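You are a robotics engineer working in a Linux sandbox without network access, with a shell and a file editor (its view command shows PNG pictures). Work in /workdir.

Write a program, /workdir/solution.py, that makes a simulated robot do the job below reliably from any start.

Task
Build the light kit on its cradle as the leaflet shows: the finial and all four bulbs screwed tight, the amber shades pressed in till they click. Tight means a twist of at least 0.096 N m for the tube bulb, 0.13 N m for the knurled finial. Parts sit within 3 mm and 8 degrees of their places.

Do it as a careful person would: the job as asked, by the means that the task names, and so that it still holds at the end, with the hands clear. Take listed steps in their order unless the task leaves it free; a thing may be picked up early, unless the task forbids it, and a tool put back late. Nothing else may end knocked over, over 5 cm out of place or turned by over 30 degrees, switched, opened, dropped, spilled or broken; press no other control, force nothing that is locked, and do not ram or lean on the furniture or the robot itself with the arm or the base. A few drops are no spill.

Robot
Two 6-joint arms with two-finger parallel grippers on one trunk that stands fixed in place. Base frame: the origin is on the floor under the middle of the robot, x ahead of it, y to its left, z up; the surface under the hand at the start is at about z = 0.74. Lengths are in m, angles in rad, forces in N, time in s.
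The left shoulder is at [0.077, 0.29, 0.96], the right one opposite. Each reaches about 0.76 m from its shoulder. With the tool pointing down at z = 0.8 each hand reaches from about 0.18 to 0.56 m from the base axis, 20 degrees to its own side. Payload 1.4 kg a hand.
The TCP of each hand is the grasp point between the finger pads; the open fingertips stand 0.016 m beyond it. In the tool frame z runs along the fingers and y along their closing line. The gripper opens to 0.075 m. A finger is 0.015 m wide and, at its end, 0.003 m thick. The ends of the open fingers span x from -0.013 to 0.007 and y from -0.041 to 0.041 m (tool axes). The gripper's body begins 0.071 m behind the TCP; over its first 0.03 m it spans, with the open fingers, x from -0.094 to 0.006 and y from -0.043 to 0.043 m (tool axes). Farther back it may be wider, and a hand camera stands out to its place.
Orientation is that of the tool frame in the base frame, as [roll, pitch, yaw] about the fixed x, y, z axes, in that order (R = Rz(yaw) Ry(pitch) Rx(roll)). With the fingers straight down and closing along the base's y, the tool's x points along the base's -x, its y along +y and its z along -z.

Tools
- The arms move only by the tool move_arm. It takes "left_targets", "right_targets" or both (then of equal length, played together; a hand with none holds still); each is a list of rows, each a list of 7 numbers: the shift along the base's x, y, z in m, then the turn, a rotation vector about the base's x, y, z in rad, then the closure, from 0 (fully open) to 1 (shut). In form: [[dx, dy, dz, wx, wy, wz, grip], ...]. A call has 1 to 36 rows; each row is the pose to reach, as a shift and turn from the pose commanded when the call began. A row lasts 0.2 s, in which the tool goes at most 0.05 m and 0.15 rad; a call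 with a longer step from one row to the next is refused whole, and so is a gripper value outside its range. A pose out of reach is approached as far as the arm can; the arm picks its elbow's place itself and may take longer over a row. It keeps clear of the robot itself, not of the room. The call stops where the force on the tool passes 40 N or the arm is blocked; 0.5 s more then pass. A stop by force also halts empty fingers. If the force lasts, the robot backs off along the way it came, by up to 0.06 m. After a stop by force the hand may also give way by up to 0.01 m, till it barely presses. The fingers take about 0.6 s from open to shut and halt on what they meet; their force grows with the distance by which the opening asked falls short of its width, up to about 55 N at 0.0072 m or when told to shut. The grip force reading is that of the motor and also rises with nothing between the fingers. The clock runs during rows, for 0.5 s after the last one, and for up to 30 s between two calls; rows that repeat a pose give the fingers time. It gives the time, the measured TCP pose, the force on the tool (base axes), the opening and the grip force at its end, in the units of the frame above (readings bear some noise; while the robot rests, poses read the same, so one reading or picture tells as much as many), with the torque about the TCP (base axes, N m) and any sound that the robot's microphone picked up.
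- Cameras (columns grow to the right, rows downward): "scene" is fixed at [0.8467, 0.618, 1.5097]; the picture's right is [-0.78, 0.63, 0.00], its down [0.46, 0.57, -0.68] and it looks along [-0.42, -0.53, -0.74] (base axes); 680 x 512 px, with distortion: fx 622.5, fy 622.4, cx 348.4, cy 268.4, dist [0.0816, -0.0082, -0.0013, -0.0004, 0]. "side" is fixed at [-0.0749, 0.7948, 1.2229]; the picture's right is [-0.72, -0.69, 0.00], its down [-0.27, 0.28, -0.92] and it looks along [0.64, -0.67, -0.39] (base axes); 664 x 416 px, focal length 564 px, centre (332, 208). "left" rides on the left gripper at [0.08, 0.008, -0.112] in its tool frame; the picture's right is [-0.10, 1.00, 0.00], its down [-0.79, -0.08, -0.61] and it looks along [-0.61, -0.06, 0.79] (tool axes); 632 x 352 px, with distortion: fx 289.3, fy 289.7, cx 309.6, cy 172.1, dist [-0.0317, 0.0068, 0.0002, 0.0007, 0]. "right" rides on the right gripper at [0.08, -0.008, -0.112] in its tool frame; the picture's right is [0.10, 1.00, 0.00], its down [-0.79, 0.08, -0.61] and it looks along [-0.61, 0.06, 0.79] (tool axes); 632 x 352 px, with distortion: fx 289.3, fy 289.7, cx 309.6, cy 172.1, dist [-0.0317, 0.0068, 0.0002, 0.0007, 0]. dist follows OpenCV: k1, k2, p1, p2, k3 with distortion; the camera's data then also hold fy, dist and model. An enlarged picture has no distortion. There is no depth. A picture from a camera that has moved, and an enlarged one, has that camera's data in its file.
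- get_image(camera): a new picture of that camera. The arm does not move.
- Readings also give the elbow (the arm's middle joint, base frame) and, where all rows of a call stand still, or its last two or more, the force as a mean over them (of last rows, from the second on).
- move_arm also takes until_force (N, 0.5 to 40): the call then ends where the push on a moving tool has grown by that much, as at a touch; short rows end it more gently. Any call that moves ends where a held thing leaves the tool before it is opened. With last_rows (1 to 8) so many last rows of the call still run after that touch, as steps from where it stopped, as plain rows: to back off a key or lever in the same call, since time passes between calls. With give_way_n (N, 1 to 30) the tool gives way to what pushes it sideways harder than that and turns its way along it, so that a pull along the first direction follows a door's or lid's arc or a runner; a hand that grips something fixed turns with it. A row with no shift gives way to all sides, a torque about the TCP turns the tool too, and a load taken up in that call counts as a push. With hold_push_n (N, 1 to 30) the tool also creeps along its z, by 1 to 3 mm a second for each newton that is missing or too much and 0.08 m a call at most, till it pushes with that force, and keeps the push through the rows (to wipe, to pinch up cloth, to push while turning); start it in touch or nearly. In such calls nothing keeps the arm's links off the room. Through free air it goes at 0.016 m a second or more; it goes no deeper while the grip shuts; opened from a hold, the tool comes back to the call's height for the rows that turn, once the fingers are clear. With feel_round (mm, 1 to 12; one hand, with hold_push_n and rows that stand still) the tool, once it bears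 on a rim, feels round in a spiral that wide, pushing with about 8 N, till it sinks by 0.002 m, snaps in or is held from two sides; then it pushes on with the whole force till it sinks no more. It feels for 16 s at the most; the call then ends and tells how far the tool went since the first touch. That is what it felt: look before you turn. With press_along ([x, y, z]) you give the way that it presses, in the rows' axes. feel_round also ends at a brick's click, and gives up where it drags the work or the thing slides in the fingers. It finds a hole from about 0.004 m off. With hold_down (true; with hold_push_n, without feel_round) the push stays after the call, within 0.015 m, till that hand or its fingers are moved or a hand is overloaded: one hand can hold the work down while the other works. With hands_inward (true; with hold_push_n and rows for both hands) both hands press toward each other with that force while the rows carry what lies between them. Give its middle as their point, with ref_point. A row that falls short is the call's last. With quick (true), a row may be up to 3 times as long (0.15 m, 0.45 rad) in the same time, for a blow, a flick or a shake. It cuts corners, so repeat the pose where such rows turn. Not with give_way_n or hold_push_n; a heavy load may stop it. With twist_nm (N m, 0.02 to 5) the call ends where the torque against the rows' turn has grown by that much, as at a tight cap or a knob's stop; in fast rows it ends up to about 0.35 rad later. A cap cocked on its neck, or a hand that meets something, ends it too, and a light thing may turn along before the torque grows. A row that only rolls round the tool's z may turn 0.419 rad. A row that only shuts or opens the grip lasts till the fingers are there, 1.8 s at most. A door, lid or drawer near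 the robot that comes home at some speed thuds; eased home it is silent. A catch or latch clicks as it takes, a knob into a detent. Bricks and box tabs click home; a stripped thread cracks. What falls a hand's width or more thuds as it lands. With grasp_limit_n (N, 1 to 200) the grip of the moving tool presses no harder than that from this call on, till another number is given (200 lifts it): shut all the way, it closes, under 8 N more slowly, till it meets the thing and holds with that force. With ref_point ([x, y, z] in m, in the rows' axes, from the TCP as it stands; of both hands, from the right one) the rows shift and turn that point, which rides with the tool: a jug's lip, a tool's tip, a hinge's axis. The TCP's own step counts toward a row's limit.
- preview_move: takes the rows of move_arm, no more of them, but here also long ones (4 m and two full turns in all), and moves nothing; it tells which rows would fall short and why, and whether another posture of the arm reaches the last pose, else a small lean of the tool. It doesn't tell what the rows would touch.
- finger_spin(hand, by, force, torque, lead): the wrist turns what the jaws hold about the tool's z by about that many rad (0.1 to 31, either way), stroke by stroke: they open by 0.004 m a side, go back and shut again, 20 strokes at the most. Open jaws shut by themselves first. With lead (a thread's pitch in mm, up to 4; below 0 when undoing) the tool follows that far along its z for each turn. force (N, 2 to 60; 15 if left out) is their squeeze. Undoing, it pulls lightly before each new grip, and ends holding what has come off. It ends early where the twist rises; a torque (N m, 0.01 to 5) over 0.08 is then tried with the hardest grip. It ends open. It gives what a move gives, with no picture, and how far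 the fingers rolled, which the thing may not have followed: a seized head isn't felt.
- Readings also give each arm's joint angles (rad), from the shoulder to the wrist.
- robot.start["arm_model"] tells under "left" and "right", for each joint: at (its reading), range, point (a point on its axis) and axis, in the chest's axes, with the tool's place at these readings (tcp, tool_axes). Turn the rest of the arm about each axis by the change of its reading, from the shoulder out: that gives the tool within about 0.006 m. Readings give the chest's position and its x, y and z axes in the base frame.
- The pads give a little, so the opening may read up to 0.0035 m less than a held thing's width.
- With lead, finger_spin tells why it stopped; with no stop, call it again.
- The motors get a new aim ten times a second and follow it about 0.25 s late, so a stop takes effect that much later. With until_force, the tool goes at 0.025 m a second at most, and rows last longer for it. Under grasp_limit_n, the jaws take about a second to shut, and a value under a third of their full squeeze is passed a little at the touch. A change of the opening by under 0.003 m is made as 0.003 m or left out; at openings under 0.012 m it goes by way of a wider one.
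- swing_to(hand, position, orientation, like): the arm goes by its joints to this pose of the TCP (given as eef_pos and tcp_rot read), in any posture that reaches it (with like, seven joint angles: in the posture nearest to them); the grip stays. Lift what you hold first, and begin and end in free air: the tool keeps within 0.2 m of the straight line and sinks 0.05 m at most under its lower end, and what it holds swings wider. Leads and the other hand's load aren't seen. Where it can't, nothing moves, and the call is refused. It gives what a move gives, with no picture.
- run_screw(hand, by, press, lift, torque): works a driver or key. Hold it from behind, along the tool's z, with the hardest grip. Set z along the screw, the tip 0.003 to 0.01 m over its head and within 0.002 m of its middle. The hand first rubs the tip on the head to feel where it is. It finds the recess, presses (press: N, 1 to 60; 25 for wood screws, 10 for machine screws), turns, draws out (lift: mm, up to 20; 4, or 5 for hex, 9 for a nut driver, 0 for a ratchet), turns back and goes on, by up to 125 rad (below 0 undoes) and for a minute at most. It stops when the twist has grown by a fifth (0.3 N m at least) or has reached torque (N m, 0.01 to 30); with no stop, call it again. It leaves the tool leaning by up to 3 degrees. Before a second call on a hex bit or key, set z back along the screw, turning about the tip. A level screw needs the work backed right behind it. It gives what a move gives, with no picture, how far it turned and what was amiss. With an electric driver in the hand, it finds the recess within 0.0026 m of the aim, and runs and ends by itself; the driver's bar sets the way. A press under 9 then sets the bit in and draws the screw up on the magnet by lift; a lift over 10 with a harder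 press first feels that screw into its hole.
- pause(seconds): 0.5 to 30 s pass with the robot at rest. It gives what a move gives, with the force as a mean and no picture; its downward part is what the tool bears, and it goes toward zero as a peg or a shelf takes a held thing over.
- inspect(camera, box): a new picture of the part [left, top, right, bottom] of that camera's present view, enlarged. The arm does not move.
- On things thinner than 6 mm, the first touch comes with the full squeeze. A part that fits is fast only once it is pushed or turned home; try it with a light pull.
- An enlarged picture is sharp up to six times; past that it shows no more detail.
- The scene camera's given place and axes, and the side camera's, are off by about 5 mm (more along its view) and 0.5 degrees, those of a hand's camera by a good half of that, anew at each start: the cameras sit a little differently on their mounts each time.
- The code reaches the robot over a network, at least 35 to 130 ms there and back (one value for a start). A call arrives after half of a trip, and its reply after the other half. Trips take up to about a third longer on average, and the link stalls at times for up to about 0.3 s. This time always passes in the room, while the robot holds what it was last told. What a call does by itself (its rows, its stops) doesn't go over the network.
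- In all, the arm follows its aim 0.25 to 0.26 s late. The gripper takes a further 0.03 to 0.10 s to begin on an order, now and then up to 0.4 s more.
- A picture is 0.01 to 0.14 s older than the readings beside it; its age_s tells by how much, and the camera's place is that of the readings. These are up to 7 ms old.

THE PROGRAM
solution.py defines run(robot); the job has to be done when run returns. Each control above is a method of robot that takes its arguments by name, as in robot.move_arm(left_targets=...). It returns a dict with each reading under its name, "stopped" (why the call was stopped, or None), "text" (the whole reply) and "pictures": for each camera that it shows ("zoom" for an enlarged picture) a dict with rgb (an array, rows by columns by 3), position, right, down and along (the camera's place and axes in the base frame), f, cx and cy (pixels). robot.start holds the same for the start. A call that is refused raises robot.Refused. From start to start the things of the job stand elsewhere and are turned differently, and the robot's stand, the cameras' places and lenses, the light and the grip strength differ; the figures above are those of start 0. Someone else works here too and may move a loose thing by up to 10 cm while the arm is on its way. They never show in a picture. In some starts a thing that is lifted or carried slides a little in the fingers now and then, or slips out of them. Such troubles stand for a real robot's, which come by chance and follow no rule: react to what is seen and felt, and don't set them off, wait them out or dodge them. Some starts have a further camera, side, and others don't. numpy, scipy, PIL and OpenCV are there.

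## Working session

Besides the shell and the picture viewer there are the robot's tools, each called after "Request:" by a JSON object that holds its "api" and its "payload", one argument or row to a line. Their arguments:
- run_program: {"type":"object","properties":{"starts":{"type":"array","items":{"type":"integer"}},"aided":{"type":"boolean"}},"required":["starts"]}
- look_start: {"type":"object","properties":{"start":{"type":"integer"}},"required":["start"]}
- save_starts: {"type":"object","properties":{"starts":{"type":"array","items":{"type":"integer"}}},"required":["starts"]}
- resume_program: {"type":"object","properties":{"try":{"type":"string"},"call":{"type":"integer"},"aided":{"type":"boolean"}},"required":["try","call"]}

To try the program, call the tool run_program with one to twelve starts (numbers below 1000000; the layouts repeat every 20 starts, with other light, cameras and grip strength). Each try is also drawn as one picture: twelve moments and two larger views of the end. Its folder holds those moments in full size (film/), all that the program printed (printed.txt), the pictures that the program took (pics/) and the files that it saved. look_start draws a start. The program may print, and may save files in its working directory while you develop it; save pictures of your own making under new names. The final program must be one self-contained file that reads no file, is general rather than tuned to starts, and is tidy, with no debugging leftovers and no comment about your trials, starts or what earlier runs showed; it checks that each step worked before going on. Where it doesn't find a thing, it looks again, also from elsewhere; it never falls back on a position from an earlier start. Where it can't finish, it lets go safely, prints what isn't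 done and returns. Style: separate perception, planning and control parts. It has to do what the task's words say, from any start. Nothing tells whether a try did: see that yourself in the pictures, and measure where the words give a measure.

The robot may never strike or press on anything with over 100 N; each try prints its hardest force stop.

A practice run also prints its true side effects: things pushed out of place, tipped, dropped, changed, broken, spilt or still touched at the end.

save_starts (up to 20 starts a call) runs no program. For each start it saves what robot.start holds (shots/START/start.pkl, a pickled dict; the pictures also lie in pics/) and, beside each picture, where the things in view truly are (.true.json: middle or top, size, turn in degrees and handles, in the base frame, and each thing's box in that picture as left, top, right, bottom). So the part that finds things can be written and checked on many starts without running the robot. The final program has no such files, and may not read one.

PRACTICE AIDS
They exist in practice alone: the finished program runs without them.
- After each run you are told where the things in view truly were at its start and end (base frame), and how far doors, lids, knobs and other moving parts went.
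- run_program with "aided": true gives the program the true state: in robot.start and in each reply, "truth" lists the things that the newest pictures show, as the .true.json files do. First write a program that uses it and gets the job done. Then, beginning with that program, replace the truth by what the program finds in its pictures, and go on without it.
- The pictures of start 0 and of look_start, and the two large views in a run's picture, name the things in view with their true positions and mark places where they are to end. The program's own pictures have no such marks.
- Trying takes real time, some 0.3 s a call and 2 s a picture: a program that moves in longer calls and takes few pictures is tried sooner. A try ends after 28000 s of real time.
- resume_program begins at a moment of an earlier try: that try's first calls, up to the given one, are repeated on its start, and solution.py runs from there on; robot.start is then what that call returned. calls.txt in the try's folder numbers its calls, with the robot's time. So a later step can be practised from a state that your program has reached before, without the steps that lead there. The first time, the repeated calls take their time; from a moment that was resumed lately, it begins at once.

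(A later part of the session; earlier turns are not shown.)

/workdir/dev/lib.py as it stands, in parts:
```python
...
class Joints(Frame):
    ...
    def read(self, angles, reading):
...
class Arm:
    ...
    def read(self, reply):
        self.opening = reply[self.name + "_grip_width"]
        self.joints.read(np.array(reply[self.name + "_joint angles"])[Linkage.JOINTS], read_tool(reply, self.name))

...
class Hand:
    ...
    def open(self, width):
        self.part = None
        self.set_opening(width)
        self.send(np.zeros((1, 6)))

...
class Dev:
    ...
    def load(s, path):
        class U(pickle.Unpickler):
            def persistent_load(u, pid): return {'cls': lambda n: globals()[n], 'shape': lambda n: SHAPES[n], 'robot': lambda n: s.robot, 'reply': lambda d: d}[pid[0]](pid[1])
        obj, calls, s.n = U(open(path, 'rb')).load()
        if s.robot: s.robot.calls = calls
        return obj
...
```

```bash
cd /workdir && grep -n "def \|^class " solution.py | sed -n 1,260p
```

```text
28:def norm(v):
32:def unit(v):
36:def turn(rotvec):
40:def rotvec(R):
44:def pose(R=np.eye(3), p=(0, 0, 0)):
50:def inv(T):
54:def carry(T, points):
61:def shifted(T, by):
65:def moved(T, twist):
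70:def gap(A, B):
75:def hinge(point, by):
81:def between(a, b):
87:def angle_about(axis, a, b):
92:def tilt_of(T):
96:def twist_map(R, origin):
101:def nearest_rotation(M):
106:def hand_axes(yaw, lean):
121:class Shape:
129:    def __init__(self, *rows, clear=False, shiny=False, rounded=False, ends_alike=False):
144:    def lowest(self, at):
149:    def resting(self, spot, tilt, direction=0.0):
154:    def contour(self, eye, spacing):
179:    def crossings(self, eye, rays):
244:def on_finger(points, side, opening):
248:class Linkage:
254:    def __init__(self, model, chest):
261:    def forward(self, angles):
270:    def loads(self, angles):
278:    def torques(self, angles, force):
283:    def inverse(self, tools):
307:class View:
310:    def __init__(self, picture):
322:    def eye(self):
325:    def local(self, points):
328:    def project(self, points):
338:    def rays(self, pixels):
344:    def inside(self, pixels, margin=3):
347:    def colours(self, pixels):
352:    def pull(self, points, normals):
359:class Solid:
362:    def __init__(self, kind, at):
366:    def foot(self):
370:    def axis(self):
374:    def middle(self):
378:    def upright(self):
382:    def plumb(self):
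387:    def bound(self):
391:    def points(self):
397:    def contour(self, view, spacing):
403:    def trace(self, eye, rays):
418:class Board:
422:    def __init__(self, at):
425:    def contour(self, view, spacing):
433:    def covers(self, points, margin=0.0):
437:    def level(self, spots):
442:def ground_points(eye, rays, board):
447:def paint_rays(eye, rays, solids, board):
467:def hand_cover(tool, opening, margin=1.5 * MM):
472:    def hidden(view, points):
485:class Outline:
495:    def __getitem__(self, keep):
498:    def __len__(self):
502:def predict_outline(view, bodies, solids, board, hidden=None, spacing=6.0, margin=3):
529:def finger_outline(view, tool, opening):
545:def darkness(view, outline, shifts):
552:def edge_strength(view, outline, reach):
564:def find_edges(view, outline, reach):
578:def best_shift(view, outline, doubt):
599:def pixel_rays(view):
606:def open_parts(view, solids, hidden):
615:def strange_parts(view, board, mask):
629:class Patch:
632:    def __init__(self, view, board, mask):
637:    def share(self, solid, motions):
643:def climb(guess, level, sigma, sizes, merit):
659:def sample(picture, pixels):
663:def likeness(view, outline, motions, blur, mask=None):
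684:def sharpness(view, outline, motions, blur, clear):
708:def grid(low, high, step):
714:def shifts_within(reach, step):
719:def rest_poses(kind, fallen):
727:def scan(view, mask, strange, kind, rests, region, ground):
751:class Guesses:
754:    def __init__(self, scans):
762:    def like(self, solid):
766:    def drop(self, solid):
769:    def explain(self, view, mask):
774:    def rivals(self, view, kinds):
793:def spread(shift_mm, turn_degrees):
798:class Belief:
801:    def __init__(self):
804:    def enrol(self, frame, sigma):
809:    def fade(self, slot, sigma, kept=0.0):
815:    def loosen(self, slot, sigma):
818:    def observe(self, slot, step, sigma):
824:    def snapshot(self):
828:        def restore():
836:    def refresh(self):
840:    def correct(self, step):
846:class Frame:
850:    def __init__(self, belief, parent, local, sigma, pivot=(0, 0, 0)):
856:    def above(self):
859:    def refresh(self):
862:    def correct(self, step):
865:    def own_twists(self):
868:    def twists(self):
874:    def put(self, at, sigma, parent=None, pivot=(0, 0, 0)):
882:class Thing(Frame, Solid):
885:    def __init__(self, belief, kind, at, sigma):
891:class BoardFrame(Frame, Board):
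895:class Joints(Frame):
902:    def __init__(self, belief, parent, linkage):
911:    def errors(self):
914:    def read(self, angles, reading):
923:    def refresh(self):
928:    def correct(self, step):
931:    def own_twists(self):
936:def read_tool(reply, name):
940:class Arm:
943:    def __init__(self, belief, base, name, start):
953:    def read(self, reply):
957:    def read_view(self, view):
960:    def lose_faith(self):
966:    def shoulder(self):
970:    def limits(self):
975:    def angles_for(self, tools):
980:    def commands_for(self, tools, forces):
993:class Sight:
1001:def match_outline(sight, cov, narrowing):
1037:def fit(belief, sights, rounds=8):
1056:def snap(belief, sight, lose_faith):
1078:def search(belief, sight, mask):
1098:class Scene:
1103:    def __init__(self, robot):
1111:    def add(self, kind, at, sigma):
1115:    def forget(self, part):
1120:    def doubt_board(self, shift_mm=1):
1124:    def lose_faith(self, arm):
1130:    def astray(self):
1136:    def standing(self):
1140:    def loose(self, kind):
1143:    def attach(self, arm, part, height):
1150:    def without(self, part):
1153:    def missing(self):
1157:    def read(self, reply):
1161:    def hidden(self, view, points):
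1164:    def picture(self, arm, box=None):
1177:    def close_up(self, arm, view, points):
1184:    def sight(self, arm, view, bodies):
1188:    def rate(self, view, solid, motions, others, slack=0.5 * MM):
1199:    def track(self, view, part, motions):
1211:    def align(self, arm, views):
1221:    def in_view(self, view, solid, others):
1226:    def find_camera(self, arm):
1231:    def look(self, arm, part=None, motions=None, sigma=None):
1252:    def audit(self, arm, view):
1261:    def look_at_loose(self, arm, part):
1267:    def look_at_mounted(self, arm, part):
1272:    def look_at_held(self, arm, part):
1280:    def look_at_fingers(self, arm):
1287:    def find_mount(self, arm, looks):
1296:    def find_kit(self, arm):
1315:    def has_room(spot, radius, solids):
1323:    def has_prop(self, solid):
1325:        def spine(thing):
1332:    def refine(self, view, guesses, fallen):
1339:        def edges(solid, motions, size):
1342:        def judged(solid, handicap=0.0):
1348:        def resting(solid):
1352:        def leaning(solid):
1368:    def confirm(self, arm, view, guesses, fallen):
1393:    def discover(self, arm, fallen, hints):
1425:class Grip:
1442:class Place:
1452:    def foot(self):
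1455:    def at(self, height):
1458:    def holds(self, part):
1463:    def admits(self, part, entry, floor):
1471:def leaflet():
1483:def spare_place(kind, at):
1490:class Hold:
1497:    def setback(self):
1507:    def tool(self, at, spin):
1512:    def carrying(self, part, at, spin):
1518:    def rise(self, at):
1523:def open_width(kind):
1527:def wire_points(corners, spacing):
1532:def hand_points(opening):
1542:class Relief:
1546:    def __init__(self, solids, margin):
1565:    def cell(self, spots):
1568:    def headroom(self, tools, points):
1575:def joint_room(arm, tools):
1581:def within_limits(arm, tools):
1594:class Room:
1597:    def __init__(self, opening, solids, margin):
1604:    def costs(self, tools):
1614:class Site:
1617:    def __init__(self, at, room, rise=None):
1620:    def costs(self, arm, hold):
1632:    def strain(arm, tools, rise):
1642:def widest_sweep(costs):
1650:class Transfer:
1661:def holds_for(kind):
1668:def plan_transfers(arms, kind, source, target, screwed=False):
1683:def spare_poses(scene, part, lying):
1711:def source_site(scene, part, margin):
1717:def plan_supply(scene, place, active, margin):
1749:def plan_clearing(scene, kind):
1765:def plan_drag(scene, part, wanted):
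1789:def plan_work(scene, place, active, margin):
1796:def yaw_of(tool):
1800:def blend(start, goal, shares):
1809:def plan_route(arm, start, goal, points, relief):
1821:def lifting_pose(arm, part, goal, points, relief):
1831:    def hazard(a, b):
1846:def plan_carrying(arm, part, goal, points, relief):
1854:def pace(route, speed, turning):
1866:def short_steps(poses):
1876:def viewpoint(arm, spot, swing=0.0):
1893:class Setback(Exception):
1897:class Hand:
1902:    def __init__(self, robot, scene, name):
1910:    def pose(self):
1914:    def force(self):
1918:    def twist(self):
1923:    def heard(self):
1926:    def send(self, shifts, **options):
1939:    def follow(self, poses, loads=None, **options):
1951:    def glide(self, goal, **options):
1955:    def travel(self, goal):
1968:    def settle(self, goal, sideways, upward):
1985:    def check_line(self, goal):
1990:    def ease(self):
1996:    def lower(self, goal):
2006:    def drag(self, touch, way):
2013:    def press(self, force):
2026:    def screw_poses(self, place, angles):
2031:    def turn_screw(self, place, last_yaw, push=0.0):
2040:    def tighten(self, place, last_yaw):
2052:    def set_opening(self, width):
2056:    def open(self, width):
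2061:    def holds(self, kind):
2065:    def squeeze(self, kind):
2077:class Job:
2083:    def __init__(self, robot):
2094:    def park(self, hand):
2099:    def use(self, arm):
2106:    def show_fingers(self, width):
2110:    def calibrate(self, arm):
2121:    def watch(self, spot, swing=0.0):
2130:    def find_kit(self):
2136:    def find_parts(self, place):
2149:    def check_sight(self, part, look):
2155:    def grip(self, part, plan, look):
2159:        def grasp(rise):
2174:    def take(self, part, plan):
2186:    def insert(self, place, hold, spin):
2194:        def at(height, aim=0.0):
2212:    def release(self, place):
```

```bash
cd /workdir && sed -n 1890,2382p solution.py
```

```text
# ============================================================================


class Setback(Exception):
    """A step went wrong in a way that another attempt may mend."""


class Hand:
    """Moves one hand to true poses in the kit's frame."""
    FREE = np.zeros(3)
    ROWS = 24       # in one call, so that it turns by less than half a turn

    def __init__(self, robot, scene, name):
        self.robot, self.scene, self.name, self.arm = robot, scene, name, scene.arms[name]
        self.closure, self.reply = 0.0, robot.start
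        self.part = None                # what it carries
        self.load = self.FREE           # the force on the tool for which the present command allows
        self.shortfall = np.zeros(6)    # how much further it was told to go than it went

    @property
    def pose(self):
        return self.arm.tool.pose

    @property
    def force(self):
        return norm(self.reply[self.name + "_contact_force"])

    @property
    def twist(self):
        """The torque, in N m, with which the hand turns something clockwise as seen from above."""
        return self.reply[self.name + "_ft_torque"][2]

    @property
    def heard(self):
        return str(self.reply.get("heard", ""))

    def send(self, shifts, **options):
        """Plays rows of six numbers with the present grip; tells why they were stopped, or None."""
        rows, before = [[*map(float, shift), self.closure] for shift in shifts], self.arm.joints.reading
        self.reply = self.robot.move_arm(**{self.name + "_targets": rows}, **options)
        self.scene.read(self.reply)
        self.shortfall = self.shortfall + shifts[-1] - gap(before, self.arm.joints.reading)
        stop = self.reply["stopped"] or ("out of reach" if "out of reach" in self.reply["text"] else None)
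        if stop:
            self.load, self.shortfall = self.FREE, np.zeros(6)
        if self.part and ("left the tool" in (stop or "") or self.arm.opening < self.part.shape.radius / 2):
            raise Setback(f"the {self.part.kind} left the fingers")
        return stop

    def follow(self, poses, loads=None, **options):
        """Goes through poses, one a row, bearing a force at each; tells why it was stopped, or None."""
        loads = np.broadcast_to(self.FREE if loads is None else loads, (len(poses), 3))
        poses = np.concatenate([[self.pose], within_limits(self.arm, poses)])
        commands = short_steps(self.arm.commands_for(poses, np.vstack([self.load, loads])))
        self.load = loads[-1]
        for first in range(0, len(commands) - 1, self.ROWS):
            stop = self.send([gap(commands[first], T) for T in commands[first + 1:first + 1 + self.ROWS]], **options)
            if stop:
                return stop
        return None

    def glide(self, goal, **options):
        """Goes straight to a pose."""
        return self.follow(pace([self.pose, goal], 0.015, 0.1), **options)

    def travel(self, goal):
        """Goes to a pose over everything that stands in between."""
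        points, relief = hand_points(self.arm.opening), Relief(self.scene.without(self.part), 15 * MM)
        relief.top = np.maximum(relief.top, max((SHAPES[kind].height for kind in self.scene.missing()), default=TABLE))
        if self.part:
            points = np.vstack([points, carry(inv(self.pose), self.part.points)])
            route = plan_carrying(self.arm, self.part, goal, points, relief)
        else:
            route = plan_route(self.arm, self.pose, goal, points, relief)
        stop = self.follow(pace(route, 0.03, 0.12))
        if stop:
            raise Setback(f"the {self.name} hand was {stop}")

    def settle(self, goal, sideways, upward):
        """Corrects the soft arm's place till it is near enough to a pose; fails if something keeps it far from it."""
        self.shortfall, leeway = np.zeros(6), max(3 * MM, 1.7 * upward)
        for _ in range(6):
            error = gap(self.pose, goal)
            if norm(error[:2]) < sideways and abs(error[2]) < upward and norm(error[3:5]) < 1.2 * DEG:
                return
            self.glide(goal)
            if norm(self.shortfall[:3]) > 18 * MM and self.force > 6:       # it bears on something
                self.ease()
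                leeway += 2 * MM
                break
        error = gap(self.pose, goal)
        if norm(error[:2]) > sideways + 2 * MM or abs(error[2]) > upward + leeway:
            self.ease()
            raise Setback(f"the {self.name} hand doesn't get to its place")

    def check_line(self, goal):
        """Fails if the hand is too far from a pose to go straight there with a part between its open fingers."""
        if norm(gap(self.pose, goal)[:3]) > 12 * MM:
            raise Setback(f"the {self.name} hand is off its line")

    def ease(self):
        """Takes back the part of its last commands that the hand couldn't follow."""
        rows = 1 + int(max(norm(self.shortfall[:3]) / 0.03, norm(self.shortfall[3:]) / 0.1))
        self.send(np.outer(np.arange(1, rows + 1) / rows, -self.shortfall))
        self.shortfall = np.zeros(6)

    def lower(self, goal):
        """Goes down to a pose, or till the hand meets something."""
        for _ in range(4):
            height, self.shortfall = self.pose[2, 3], np.zeros(6)
            if not self.glide(goal, until_force=4) and self.shortfall[2] < -3 * MM:
                self.shortfall *= (0, 0, 0.7, 0, 0, 0)
                self.ease()
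            if self.pose[2, 3] < goal[2, 3] + 7 * MM or self.pose[2, 3] > height - MM:
                return

    def drag(self, touch, way):
        """Goes down toward a pose, bears lightly on what it meets, and draws that along."""
        self.settle(shifted(touch, UP * 17 * MM), MM, 3 * MM)
        self.lower(shifted(touch, -UP * 8 * MM))
        self.follow(pace([self.pose, shifted(self.pose, way + 5 * MM * unit(way))], 0.006, 0.1), 4 * UP)
        self.glide(shifted(self.pose, UP * 40 * MM))

    def press(self, force):
        """Pushes down on what it holds, up to a force in N, and lets up again, without leaving its place.

        The push leans a little with the fingers, which spares the soft wrist. Tells why it was stopped, or None.
        """
        outward = unit((self.pose[:3, 3] - self.arm.shoulder) * (1, 1, 0))
        way = UP - 0.45 * (self.pose[:3, 2] @ outward) * outward
        levels = np.arange(force, 0, -0.5)
        commands = self.arm.commands_for(np.array([self.pose] * len(levels)), np.outer(levels, way))
        peak = next(level for level, T in zip(levels, commands) if norm(gap(commands[-1], T)[:3]) < 0.19)
        shares = np.r_[np.linspace(0, 1, 14)[1:], 1, np.linspace(1, 0, 10)]
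        return self.follow(np.array([self.pose] * len(shares)), np.outer(shares * peak, way))

    def screw_poses(self, place, angles):
        """The poses that follow the thread of a place clockwise by some angles."""
        drops = np.outer(angles * THREADS[place.kind][0] / (2 * np.pi), UP)
        return shifted(hinge(place.foot, -np.outer(angles, UP)) @ self.pose, -drops)

    def turn_screw(self, place, last_yaw, push=0.0):
        """Turns what it holds clockwise as far as a yaw, pushing with some N; tells whether it met resistance."""
        angle = yaw_of(self.pose) - last_yaw
        poses = self.screw_poses(place, np.linspace(0, angle, 2 + int(abs(angle) / 0.125))[1:])
        stop = self.follow(poses, push * UP, twist_nm=0.14)
        if push and not stop:
            self.follow(self.pose[None])
        return bool(stop) or self.twist > 0.14

    def tighten(self, place, last_yaw):
        """Turns on in small steps till the twist is well over what is tight; gives the highest twist felt."""
        highest = 0
        for _ in range(14):
            poses = self.screw_poses(place, np.array([3, 3]) * DEG)
            if highest > THREADS[place.kind][1] + 0.2 or yaw_of(self.pose) < last_yaw - 5 * DEG or \
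                    joint_room(self.arm, poses).min() < 0.055:
                break
            self.follow(poses)
            highest = max(highest, self.twist)
        return highest

    def set_opening(self, width):
        """Sets the opening for the next move."""
        self.closure = float(np.clip(1 - width / 0.075, 0, 1))

    def open(self, width):
        self.part = None
        self.set_opening(width)
        self.send(np.zeros((1, 6)))

    def holds(self, kind):
        """Whether the opening is that of fingers shut on a part of some kind."""
        return self.closure == 1 and -7 * MM < self.arm.opening - 2 * SHAPES[kind].radius < 2 * MM

    def squeeze(self, kind):
        self.closure = 1.0
        self.send(np.zeros((1, 6)), grasp_limit_n=GRIPS[kind].force)
        if not self.holds(kind):
            raise Setback(f"the fingers missed the {kind}")


# ============================================================================
# The job
# ============================================================================


class Job:
    """Takes the steps of the leaflet one by one, checks each, and mends what goes wrong."""
    ATTEMPTS = 7
    PARKING = dict(left=(0.27, 0.48, 1.02), right=(0.27, -0.42, 1.02))     # in the base frame
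    SURVEY = np.array([(x, y, 0) for x in (-0.1, 0.03) for y in (0, 0.22, -0.22)])

    def __init__(self, robot):
        self.robot, self.scene = robot, Scene(robot)
        self.hands = {name: Hand(robot, self.scene, name) for name in self.scene.arms}
        self.hand = self.hands["left"]      # the one at work
        self.calibrated = []
        self.todo = leaflet()
        self.setbacks = 0           # at the present place
        self.way_back = None        # how to put the carried part back where it was taken

    # ---- getting to know the scene

    def park(self, hand):
        goal = self.scene.base.pose @ pose(hand_axes(0, 0), self.PARKING[hand.name])
        if norm(gap(hand.pose, goal)[:3]) > 0.06:
            hand.travel(goal)

    def use(self, arm):
        """Puts an arm to work, and the other one out of its way."""
        self.park(next(hand for hand in self.hands.values() if hand.arm is not arm))
        self.hand = self.hands[arm.name]
        if self.scene.things and arm not in self.calibrated:
            self.calibrate(arm)

    def show_fingers(self, width):
        self.hand.open(width)
        return self.scene.look_at_fingers(self.hand.arm)

    def calibrate(self, arm):
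        """Learns how an arm, its fingers and its camera differ from their readings."""
        views = [viewpoint(arm, np.zeros(3), swing) for swing in (0, 0.6, -0.6)]
        for index, view in enumerate(view for view in views if view is not None):
            self.hand.travel(view)
            self.scene.find_camera(arm)
            self.scene.look(arm, self.scene.things[0])
            if index == 0:
                self.scene.find_mount(arm, [self.show_fingers(width) for width in (0.022, 0.045, 0.075)])
        self.calibrated.append(arm)

    def watch(self, spot, swing=0.0):
        """Brings a hand's camera over a spot; tells whether one gets there."""
        for arm in sorted(self.scene.arms.values(), key=lambda a: a is not self.hand.arm):
            if viewpoint(arm, spot, swing) is not None:
                self.use(arm)
                self.hand.travel(viewpoint(arm, spot, swing))
                return True
        return False

    def find_kit(self):
        for swing, side in itertools.product((0, 0.5), (0.15, -0.15, 0.45, -0.45)):
            if self.watch(np.array([0, side, 0]), swing) and self.scene.find_kit(self.hand.arm):
                return
        raise Setback("the kit isn't to be seen")

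    def find_parts(self, place):
        """Looks round till all parts are accounted for; one that went missing may also have fallen onto a place."""
        lost = self.scene.lost
        hints = [Solid(place.kind, place.at(height)) for height in {place.foot[2], place.rest, *place.entries}
                 if any(norm((spot - place.foot)[:2]) < 0.03 for spot in lost)]
        rounds = itertools.product([True] if lost else [False, True], (0, 0.6, -0.6), [*lost, *self.SURVEY])
        for fallen, swing, spot in rounds:
            if self.scene.missing() and self.watch(spot, swing):
                self.scene.discover(self.hand.arm, fallen, hints)
        self.scene.lost = []

    # ---- bringing a part to its place

    def check_sight(self, part, look):
        """Looks at a part; fails if it isn't there."""
        if not look(self.hand.arm, part):
            self.scene.forget(part)
            raise Setback(f"the {part.kind} isn't where it should be")

    def grip(self, part, plan, look):
        """Closes the fingers round a part; `look` finds it anew and tells whether it is there."""
        hand, above = self.hand, plan.hold.rise(part.pose)

        def grasp(rise):
            return shifted(plan.hold.tool(part.pose, plan.take_spin), UP * rise)

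        hand.set_opening(open_width(part.kind))
        hand.travel(grasp(above))
        self.check_sight(part, look)
        if self.scene.lost and not self.setbacks:
            raise Setback("a part has been moved")
        hand.settle(grasp(above), 3 * MM, 6 * MM)
        hand.glide(grasp(7 * MM), until_force=8)
        self.check_sight(part, look)
        hand.check_line(grasp(7 * MM))
        hand.settle(grasp(0), 1.5 * MM, 1.5 * MM)
        hand.squeeze(part.kind)

    def take(self, part, plan):
        """Picks a part up, and checks that it hasn't slid in the fingers."""
        hand = self.hand
        self.grip(part, plan, self.scene.look_at_loose)
        self.way_back = spare_place(part.kind, part.pose), plan.hold, plan.take_spin
        self.scene.attach(hand.arm, part, plan.hold.height)
        hand.part = part
        hand.glide(shifted(hand.pose, UP * 40 * MM))
        self.scene.look_at_held(hand.arm, part)
        if norm(carry(part.local, UP * plan.hold.height) - UP * plan.hold.setback) > 7 * MM:
            raise Setback(f"the {part.kind} slid in the fingers")

    def insert(self, place, hold, spin):
        """Carries the part over a place and lowers it there, looking before each narrow passage.

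        Its distance from the camera is what is least sure, so further tries aim a little nearer or farther.
        """
        hand, part = self.hand, self.hand.part
        outward = unit(hold.tool(place.home, spin)[:3, 0] * (-1, -1, 0))

        def at(height, aim=0.0):
            return hold.carrying(part, shifted(place.at(height), outward * aim), spin)

        hand.travel(at(place.entries[0] + 30 * MM))
        for entry, floor in zip(place.entries, [*place.entries[1:] + 15 * MM, place.rest]):
            for aim in np.array([0, -1.5, 0, -3, 1.5]) * MM:
                for rise, sideways in ((10 * MM, 2 * MM), (5 * MM, 0.9 * MM)):
                    self.scene.look_at_held(hand.arm, part)
                    hand.settle(at(entry + rise, aim), sideways, 3 * MM)
                hand.lower(at(floor - 6 * MM, aim))
                if place.kind in THREADS and place in self.todo:
                    self.scene.look_at_held(hand.arm, part)
                if place.admits(part, entry, floor):
                    break
                hand.glide(at(entry + 10 * MM))
            else:
                raise Setback(f"the {part.kind} doesn't go down onto the {place.name}")

    def release(self, place):
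        """Lets go of the carried part, backs off, and checks that it sits at a place, or looks where it has toppled."""
        hand, part, on_kit = self.hand, self.hand.part, place in self.todo
        hand.open(open_width(part.kind))
        part.put(place.at(place.rest), spread((0.5, 0.5, 1.5) if on_kit else (2, 2, 0.3), 0.5))
        hand.glide(shifted(hand.pose, UP * 25 * MM))
        if part.shape.flat and not part.upright:
            self.scene.forget(part)
            return self.find_parts(self.todo[0])
        self.check_sight(part, self.scene.look_at_mounted if on_kit else self.scene.look_at_loose)
        if part.foot[2] > place.rest + 2.5 * MM:
            raise Setback(f"the {part.kind} sits too high")

    def pull_out(self, kind, wanted):
        """Drags a flat part of some kind into the open, if one has less room than is wanted; tells whether it did."""
        for part in self.scene.loose(kind):
            lies_flat = part.shape.flat and part.plumb and abs(part.shape.lowest(part.pose)) < 3 * MM
            if lies_flat and (found := plan_drag(self.scene, part, wanted)):
                (arm, touch, way), planned = found, part.middle
                self.use(arm)
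                self.hand.set_opening(0)
                self.hand.travel(shifted(touch, UP * 45 * MM))
                self.check_sight(part, self.scene.look_at_loose)
                self.hand.drag(shifted(touch, part.middle - planned), way)
                self.scene.forget(part)
                self.find_parts(self.todo[0])
                return True
        return False

    def next_move(self, place):
        """Finds, and if need be makes room for, the next move toward filling a place; as plan_supply gives it."""
        self.pull_out(place.kind, 2 * MM)
        for _ in range(3):
            for margin in (3 * MM, MM):
                if found := plan_supply(self.scene, place, self.hand.arm, margin):
                    return found
            if not self.pull_out(place.kind, 25 * MM):
                break
        if found := plan_clearing(self.scene, place.kind):
            return found
        for part in self.scene.loose(place.kind):
            self.scene.forget(part)
        raise Setback(f"no {place.kind} is within reach")

    def supply(self, place):
        """Brings a loose part to a place, if need be by way of spots where it is turned or changes hands; gives it."""
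        for part in self.scene.loose(place.kind):
            if place.holds(part):
                return part
        for _ in range(6):
            part, goal, plan = self.next_move(place)
            self.use(plan.arm)
            self.take(part, plan)
            screwed = goal is place and place.kind in THREADS
            self.insert(goal, plan.hold, plan.sweep[1] if screwed else plan.put_spin)
            if screwed:
                self.hand.turn_screw(place, plan.sweep[0], push=2)
            self.release(goal)
            if goal is place:
                return part
        raise Setback(f"the {place.kind} didn't get to its place")

    # ---- making it fast

    def regrip(self, place):
        """Grips the part at a place in the way that is best for working on it; gives that plan."""
        plan = plan_work(self.scene, place, self.hand.arm, 3 * MM) or plan_work(self.scene, place, self.hand.arm, MM)
        if not plan:
            raise Setback(f"the {place.name} is out of reach")
        self.use(plan.arm)
        self.grip(place.part, plan, self.scene.look_at_mounted)
        return plan

    def screw_down(self, place):
        """Turns a threaded part, stroke by stroke, till it is both down and tight.

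        The joints' friction shows in the twist, so it has to be far over what is tight once, or well over it twice.
        """
        plan, part = self.regrip(place), place.part
        hand, (pitch, tight) = self.hand, THREADS[place.kind]

        def grasp(spin):
            return plan.hold.tool(pose(p=part.foot), spin)

        turns, proof = 2 + 1.5 * (part.foot[2] - place.foot[2]) / pitch, 0
        for _ in range(2 + int(2 * np.pi * turns / np.ptp(plan.sweep))):
            twist = hand.tighten(place, plan.sweep[0]) if hand.turn_screw(place, plan.sweep[0]) else 0
            hand.open(open_width(part.kind))
            part.put(place.at(part.foot[2]), spread((0.2, 0.2, 1.5), 0.3))
            hand.follow(grasp(np.linspace(yaw_of(hand.pose), plan.sweep[1], 3 + int(np.ptp(plan.sweep) / 0.13))[1:]))
            self.scene.look(hand.arm, part)
            proof = (twist > tight + 0.1) * (proof + 1 + (twist > tight + 0.2))
            if proof >= 2 and part.foot[2] < place.foot[2] + min(0.6 * proof, 2.6) * MM:
                return
            hand.check_line(grasp(plan.sweep[1]))
            hand.settle(grasp(plan.sweep[1]), 1.5 * MM, 2 * MM)
            hand.squeeze(part.kind)
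        raise Setback(f"the {place.name} doesn't get tight")

    def press_home(self, place):
        """Presses a shade into its cup, harder each time, till it clicks."""
        self.regrip(place)
        hand, clicked = self.hand, False
        for force in (24, 30, 36):
            stop = hand.press(force)
            clicked = "snap" in hand.heard or "click" in hand.heard
            if clicked or stop:
                break
        hand.open(open_width(place.kind))
        hand.glide(shifted(hand.pose, UP * 25 * MM))
        self.scene.look_at_mounted(hand.arm, place.part)
        if not clicked:
            raise Setback(f"the {place.name} doesn't click")

    # ---- the whole

    def recover(self):
        """Gets the hand empty and clear after a setback."""
        hand, part, way_back, self.way_back = self.hand, self.hand.part, self.way_back, None
        if part and hand.holds(part.kind):
            if way_back:
                self.insert(*way_back)
                self.release(way_back[0])
                if self.setbacks > 2:       # it may not lie as was thought
                    self.scene.forget(part)
                return
            hand.lower(shifted(hand.pose, -UP * part.shape.lowest(part.pose)))
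        if part:
            self.scene.forget(part)
        hand.open(min(max(hand.arm.opening + 2 * FINGER_ROOM, 0.03), 0.075) if hand.closure == 1 else hand.arm.opening)
        hand.glide(shifted(hand.pose, UP * 40 * MM))

    def fill(self, place):
        if not self.scene.things:
            self.find_kit()
        supplied = place.part in self.scene.things
        if self.scene.lost or not (supplied or self.scene.loose(place.kind)):
            self.find_parts(place)
        if not supplied:
            place.part = self.supply(place)
            place.part.mounted = True
        if place.kind in THREADS:
            self.screw_down(place)
        elif place.kind == "shade":
            self.press_home(place)

    def attempt(self, step, *arguments):
        """Takes a step; tells whether it went well."""
        try:
            step(*arguments)
            return True
        except (Setback, self.robot.Refused) as trouble:
            print("Setback:", trouble)
            return False

    def work(self):
        while self.todo and self.setbacks < self.ATTEMPTS:
            if self.attempt(self.fill, self.todo[0]):
                print("Done:", self.todo.pop(0).name)
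                self.setbacks = 0
            else:
                self.setbacks += 1
                self.scene.doubt_board()
                any(self.attempt(self.recover) for _ in range(3))
        for hand in self.hands.values():
            self.attempt(self.park, hand)
        print("Not done: " + ", ".join(place.name for place in self.todo) if self.todo else "The light kit is built.")


def run(robot):
    Job(robot).work()
```

View /workdir/runs/040_start133/film.png

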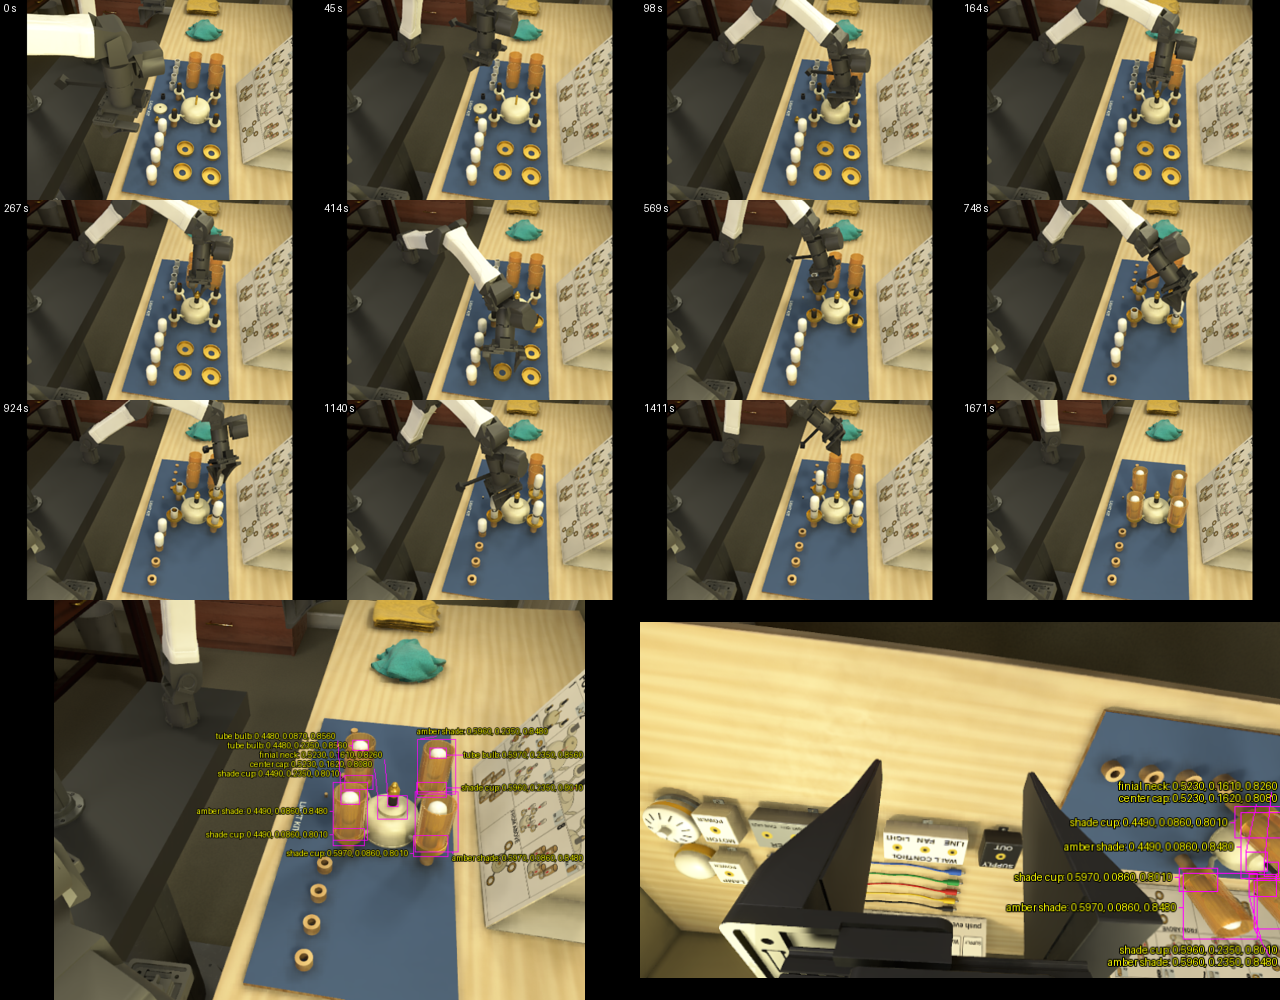

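View /workdir/runs/040_start131/film.png

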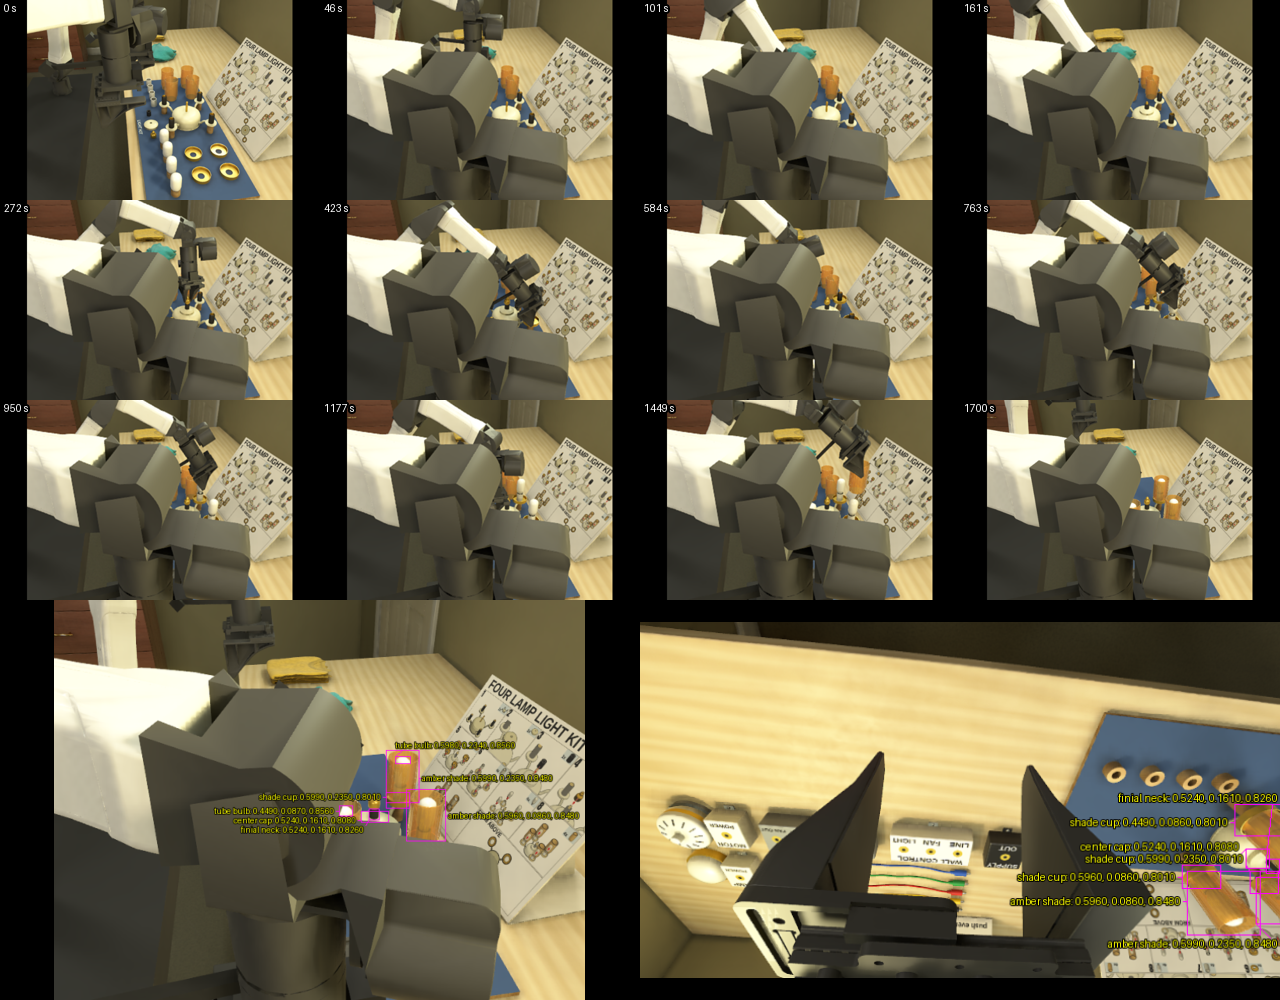

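```bash
cd /workdir && head -5 runs/040_start133/calls.txt | cut -c1-300; echo ...; grep -n "twist_nm" runs/040_start133/calls.txt | cut -c1-260 | tail -50
```

```text
1 3.1 s move_arm
2 6.4 s move_arm
3 6.4 s get_image
4 9.2 s get_image
5 11.5 s get_image
...
```

```bash
cd /workdir && ls shots | head -30; ls shots/0 shots/0/pics 2>/dev/null; python3 - <<'E'
import json,glob,collections
t=collections.defaultdict(list)
for f in glob.glob('shots/*/**/*scene.true.json',recursive=True):
    d=json.load(open(f))
    items=d if isinstance(d,list) else d.get('things',d)
    for it in (items if isinstance(items,list) else items.values()):
        n=it.get('name')
        for k in it:
            if 'turn' in k: t[n].append(it[k])
for n,v in t.items(): print(n,len(v),min(v),max(v))
f=glob.glob('shots/*/**/*scene.true.json',recursive=True)[0]
print(open(f).read()[:900])
E
```

```text
0
1
10
11
12
13
14
15
16
17
18
19
2
3
4
5
6
7
8
9
shots/0:
pics
start.pkl

shots/0/pics:
000_left.json
000_left.png
000_left.true.json
000_right.json
000_right.png
000_right.true.json
000_scene.json
000_scene.png
000_scene.true.json
000_side.json
000_side.png
000_side.true.json
{"time_s": 0.0, "things": [{"name": "shade cup", "centre": [0.593, -0.02, 0.755], "size": [0.058, 0.058, 0.013], "yaw": -90.0, "tilt": 0, "foot_top_z": [0.749, 0.762], "box": [299, 395, 340, 436]}, {"name": "socket sleeve", "centre": [0.413, 0.47, 0.766], "size": [0.026, 0.025, 0.034], "yaw": -90.0, "tilt": 0, "foot_top_z": [0.749, 0.783], "box": [494, 178, 513, 202]}, {"name": "shade cup", "centre": [0.593, -0.11, 0.755], "size": [0.058, 0.058, 0.013], "yaw": -90.0, "tilt": 0, "foot_top_z": [0.749, 0.762], "box": [242, 427, 285, 472]}, {"name": "socket sleeve", "centre": [0.413, 0.412, 0.766], "size": [0.026, 0.025, 0.034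], "yaw": -90.0, "tilt": 0, "foot_top_z": [0.749, 0.783], "box": [468, 192, 487, 214]}, {"name": "shade cup", "centre": [0.503, -0.02, 0.755], "size": [0.058, 0.058, 0.013], "yaw": -90.0, "tilt": 0, "foot_top_z": [0.749, 0.762], "box": [269, 347, 309, 386]}, {"name": "s
```

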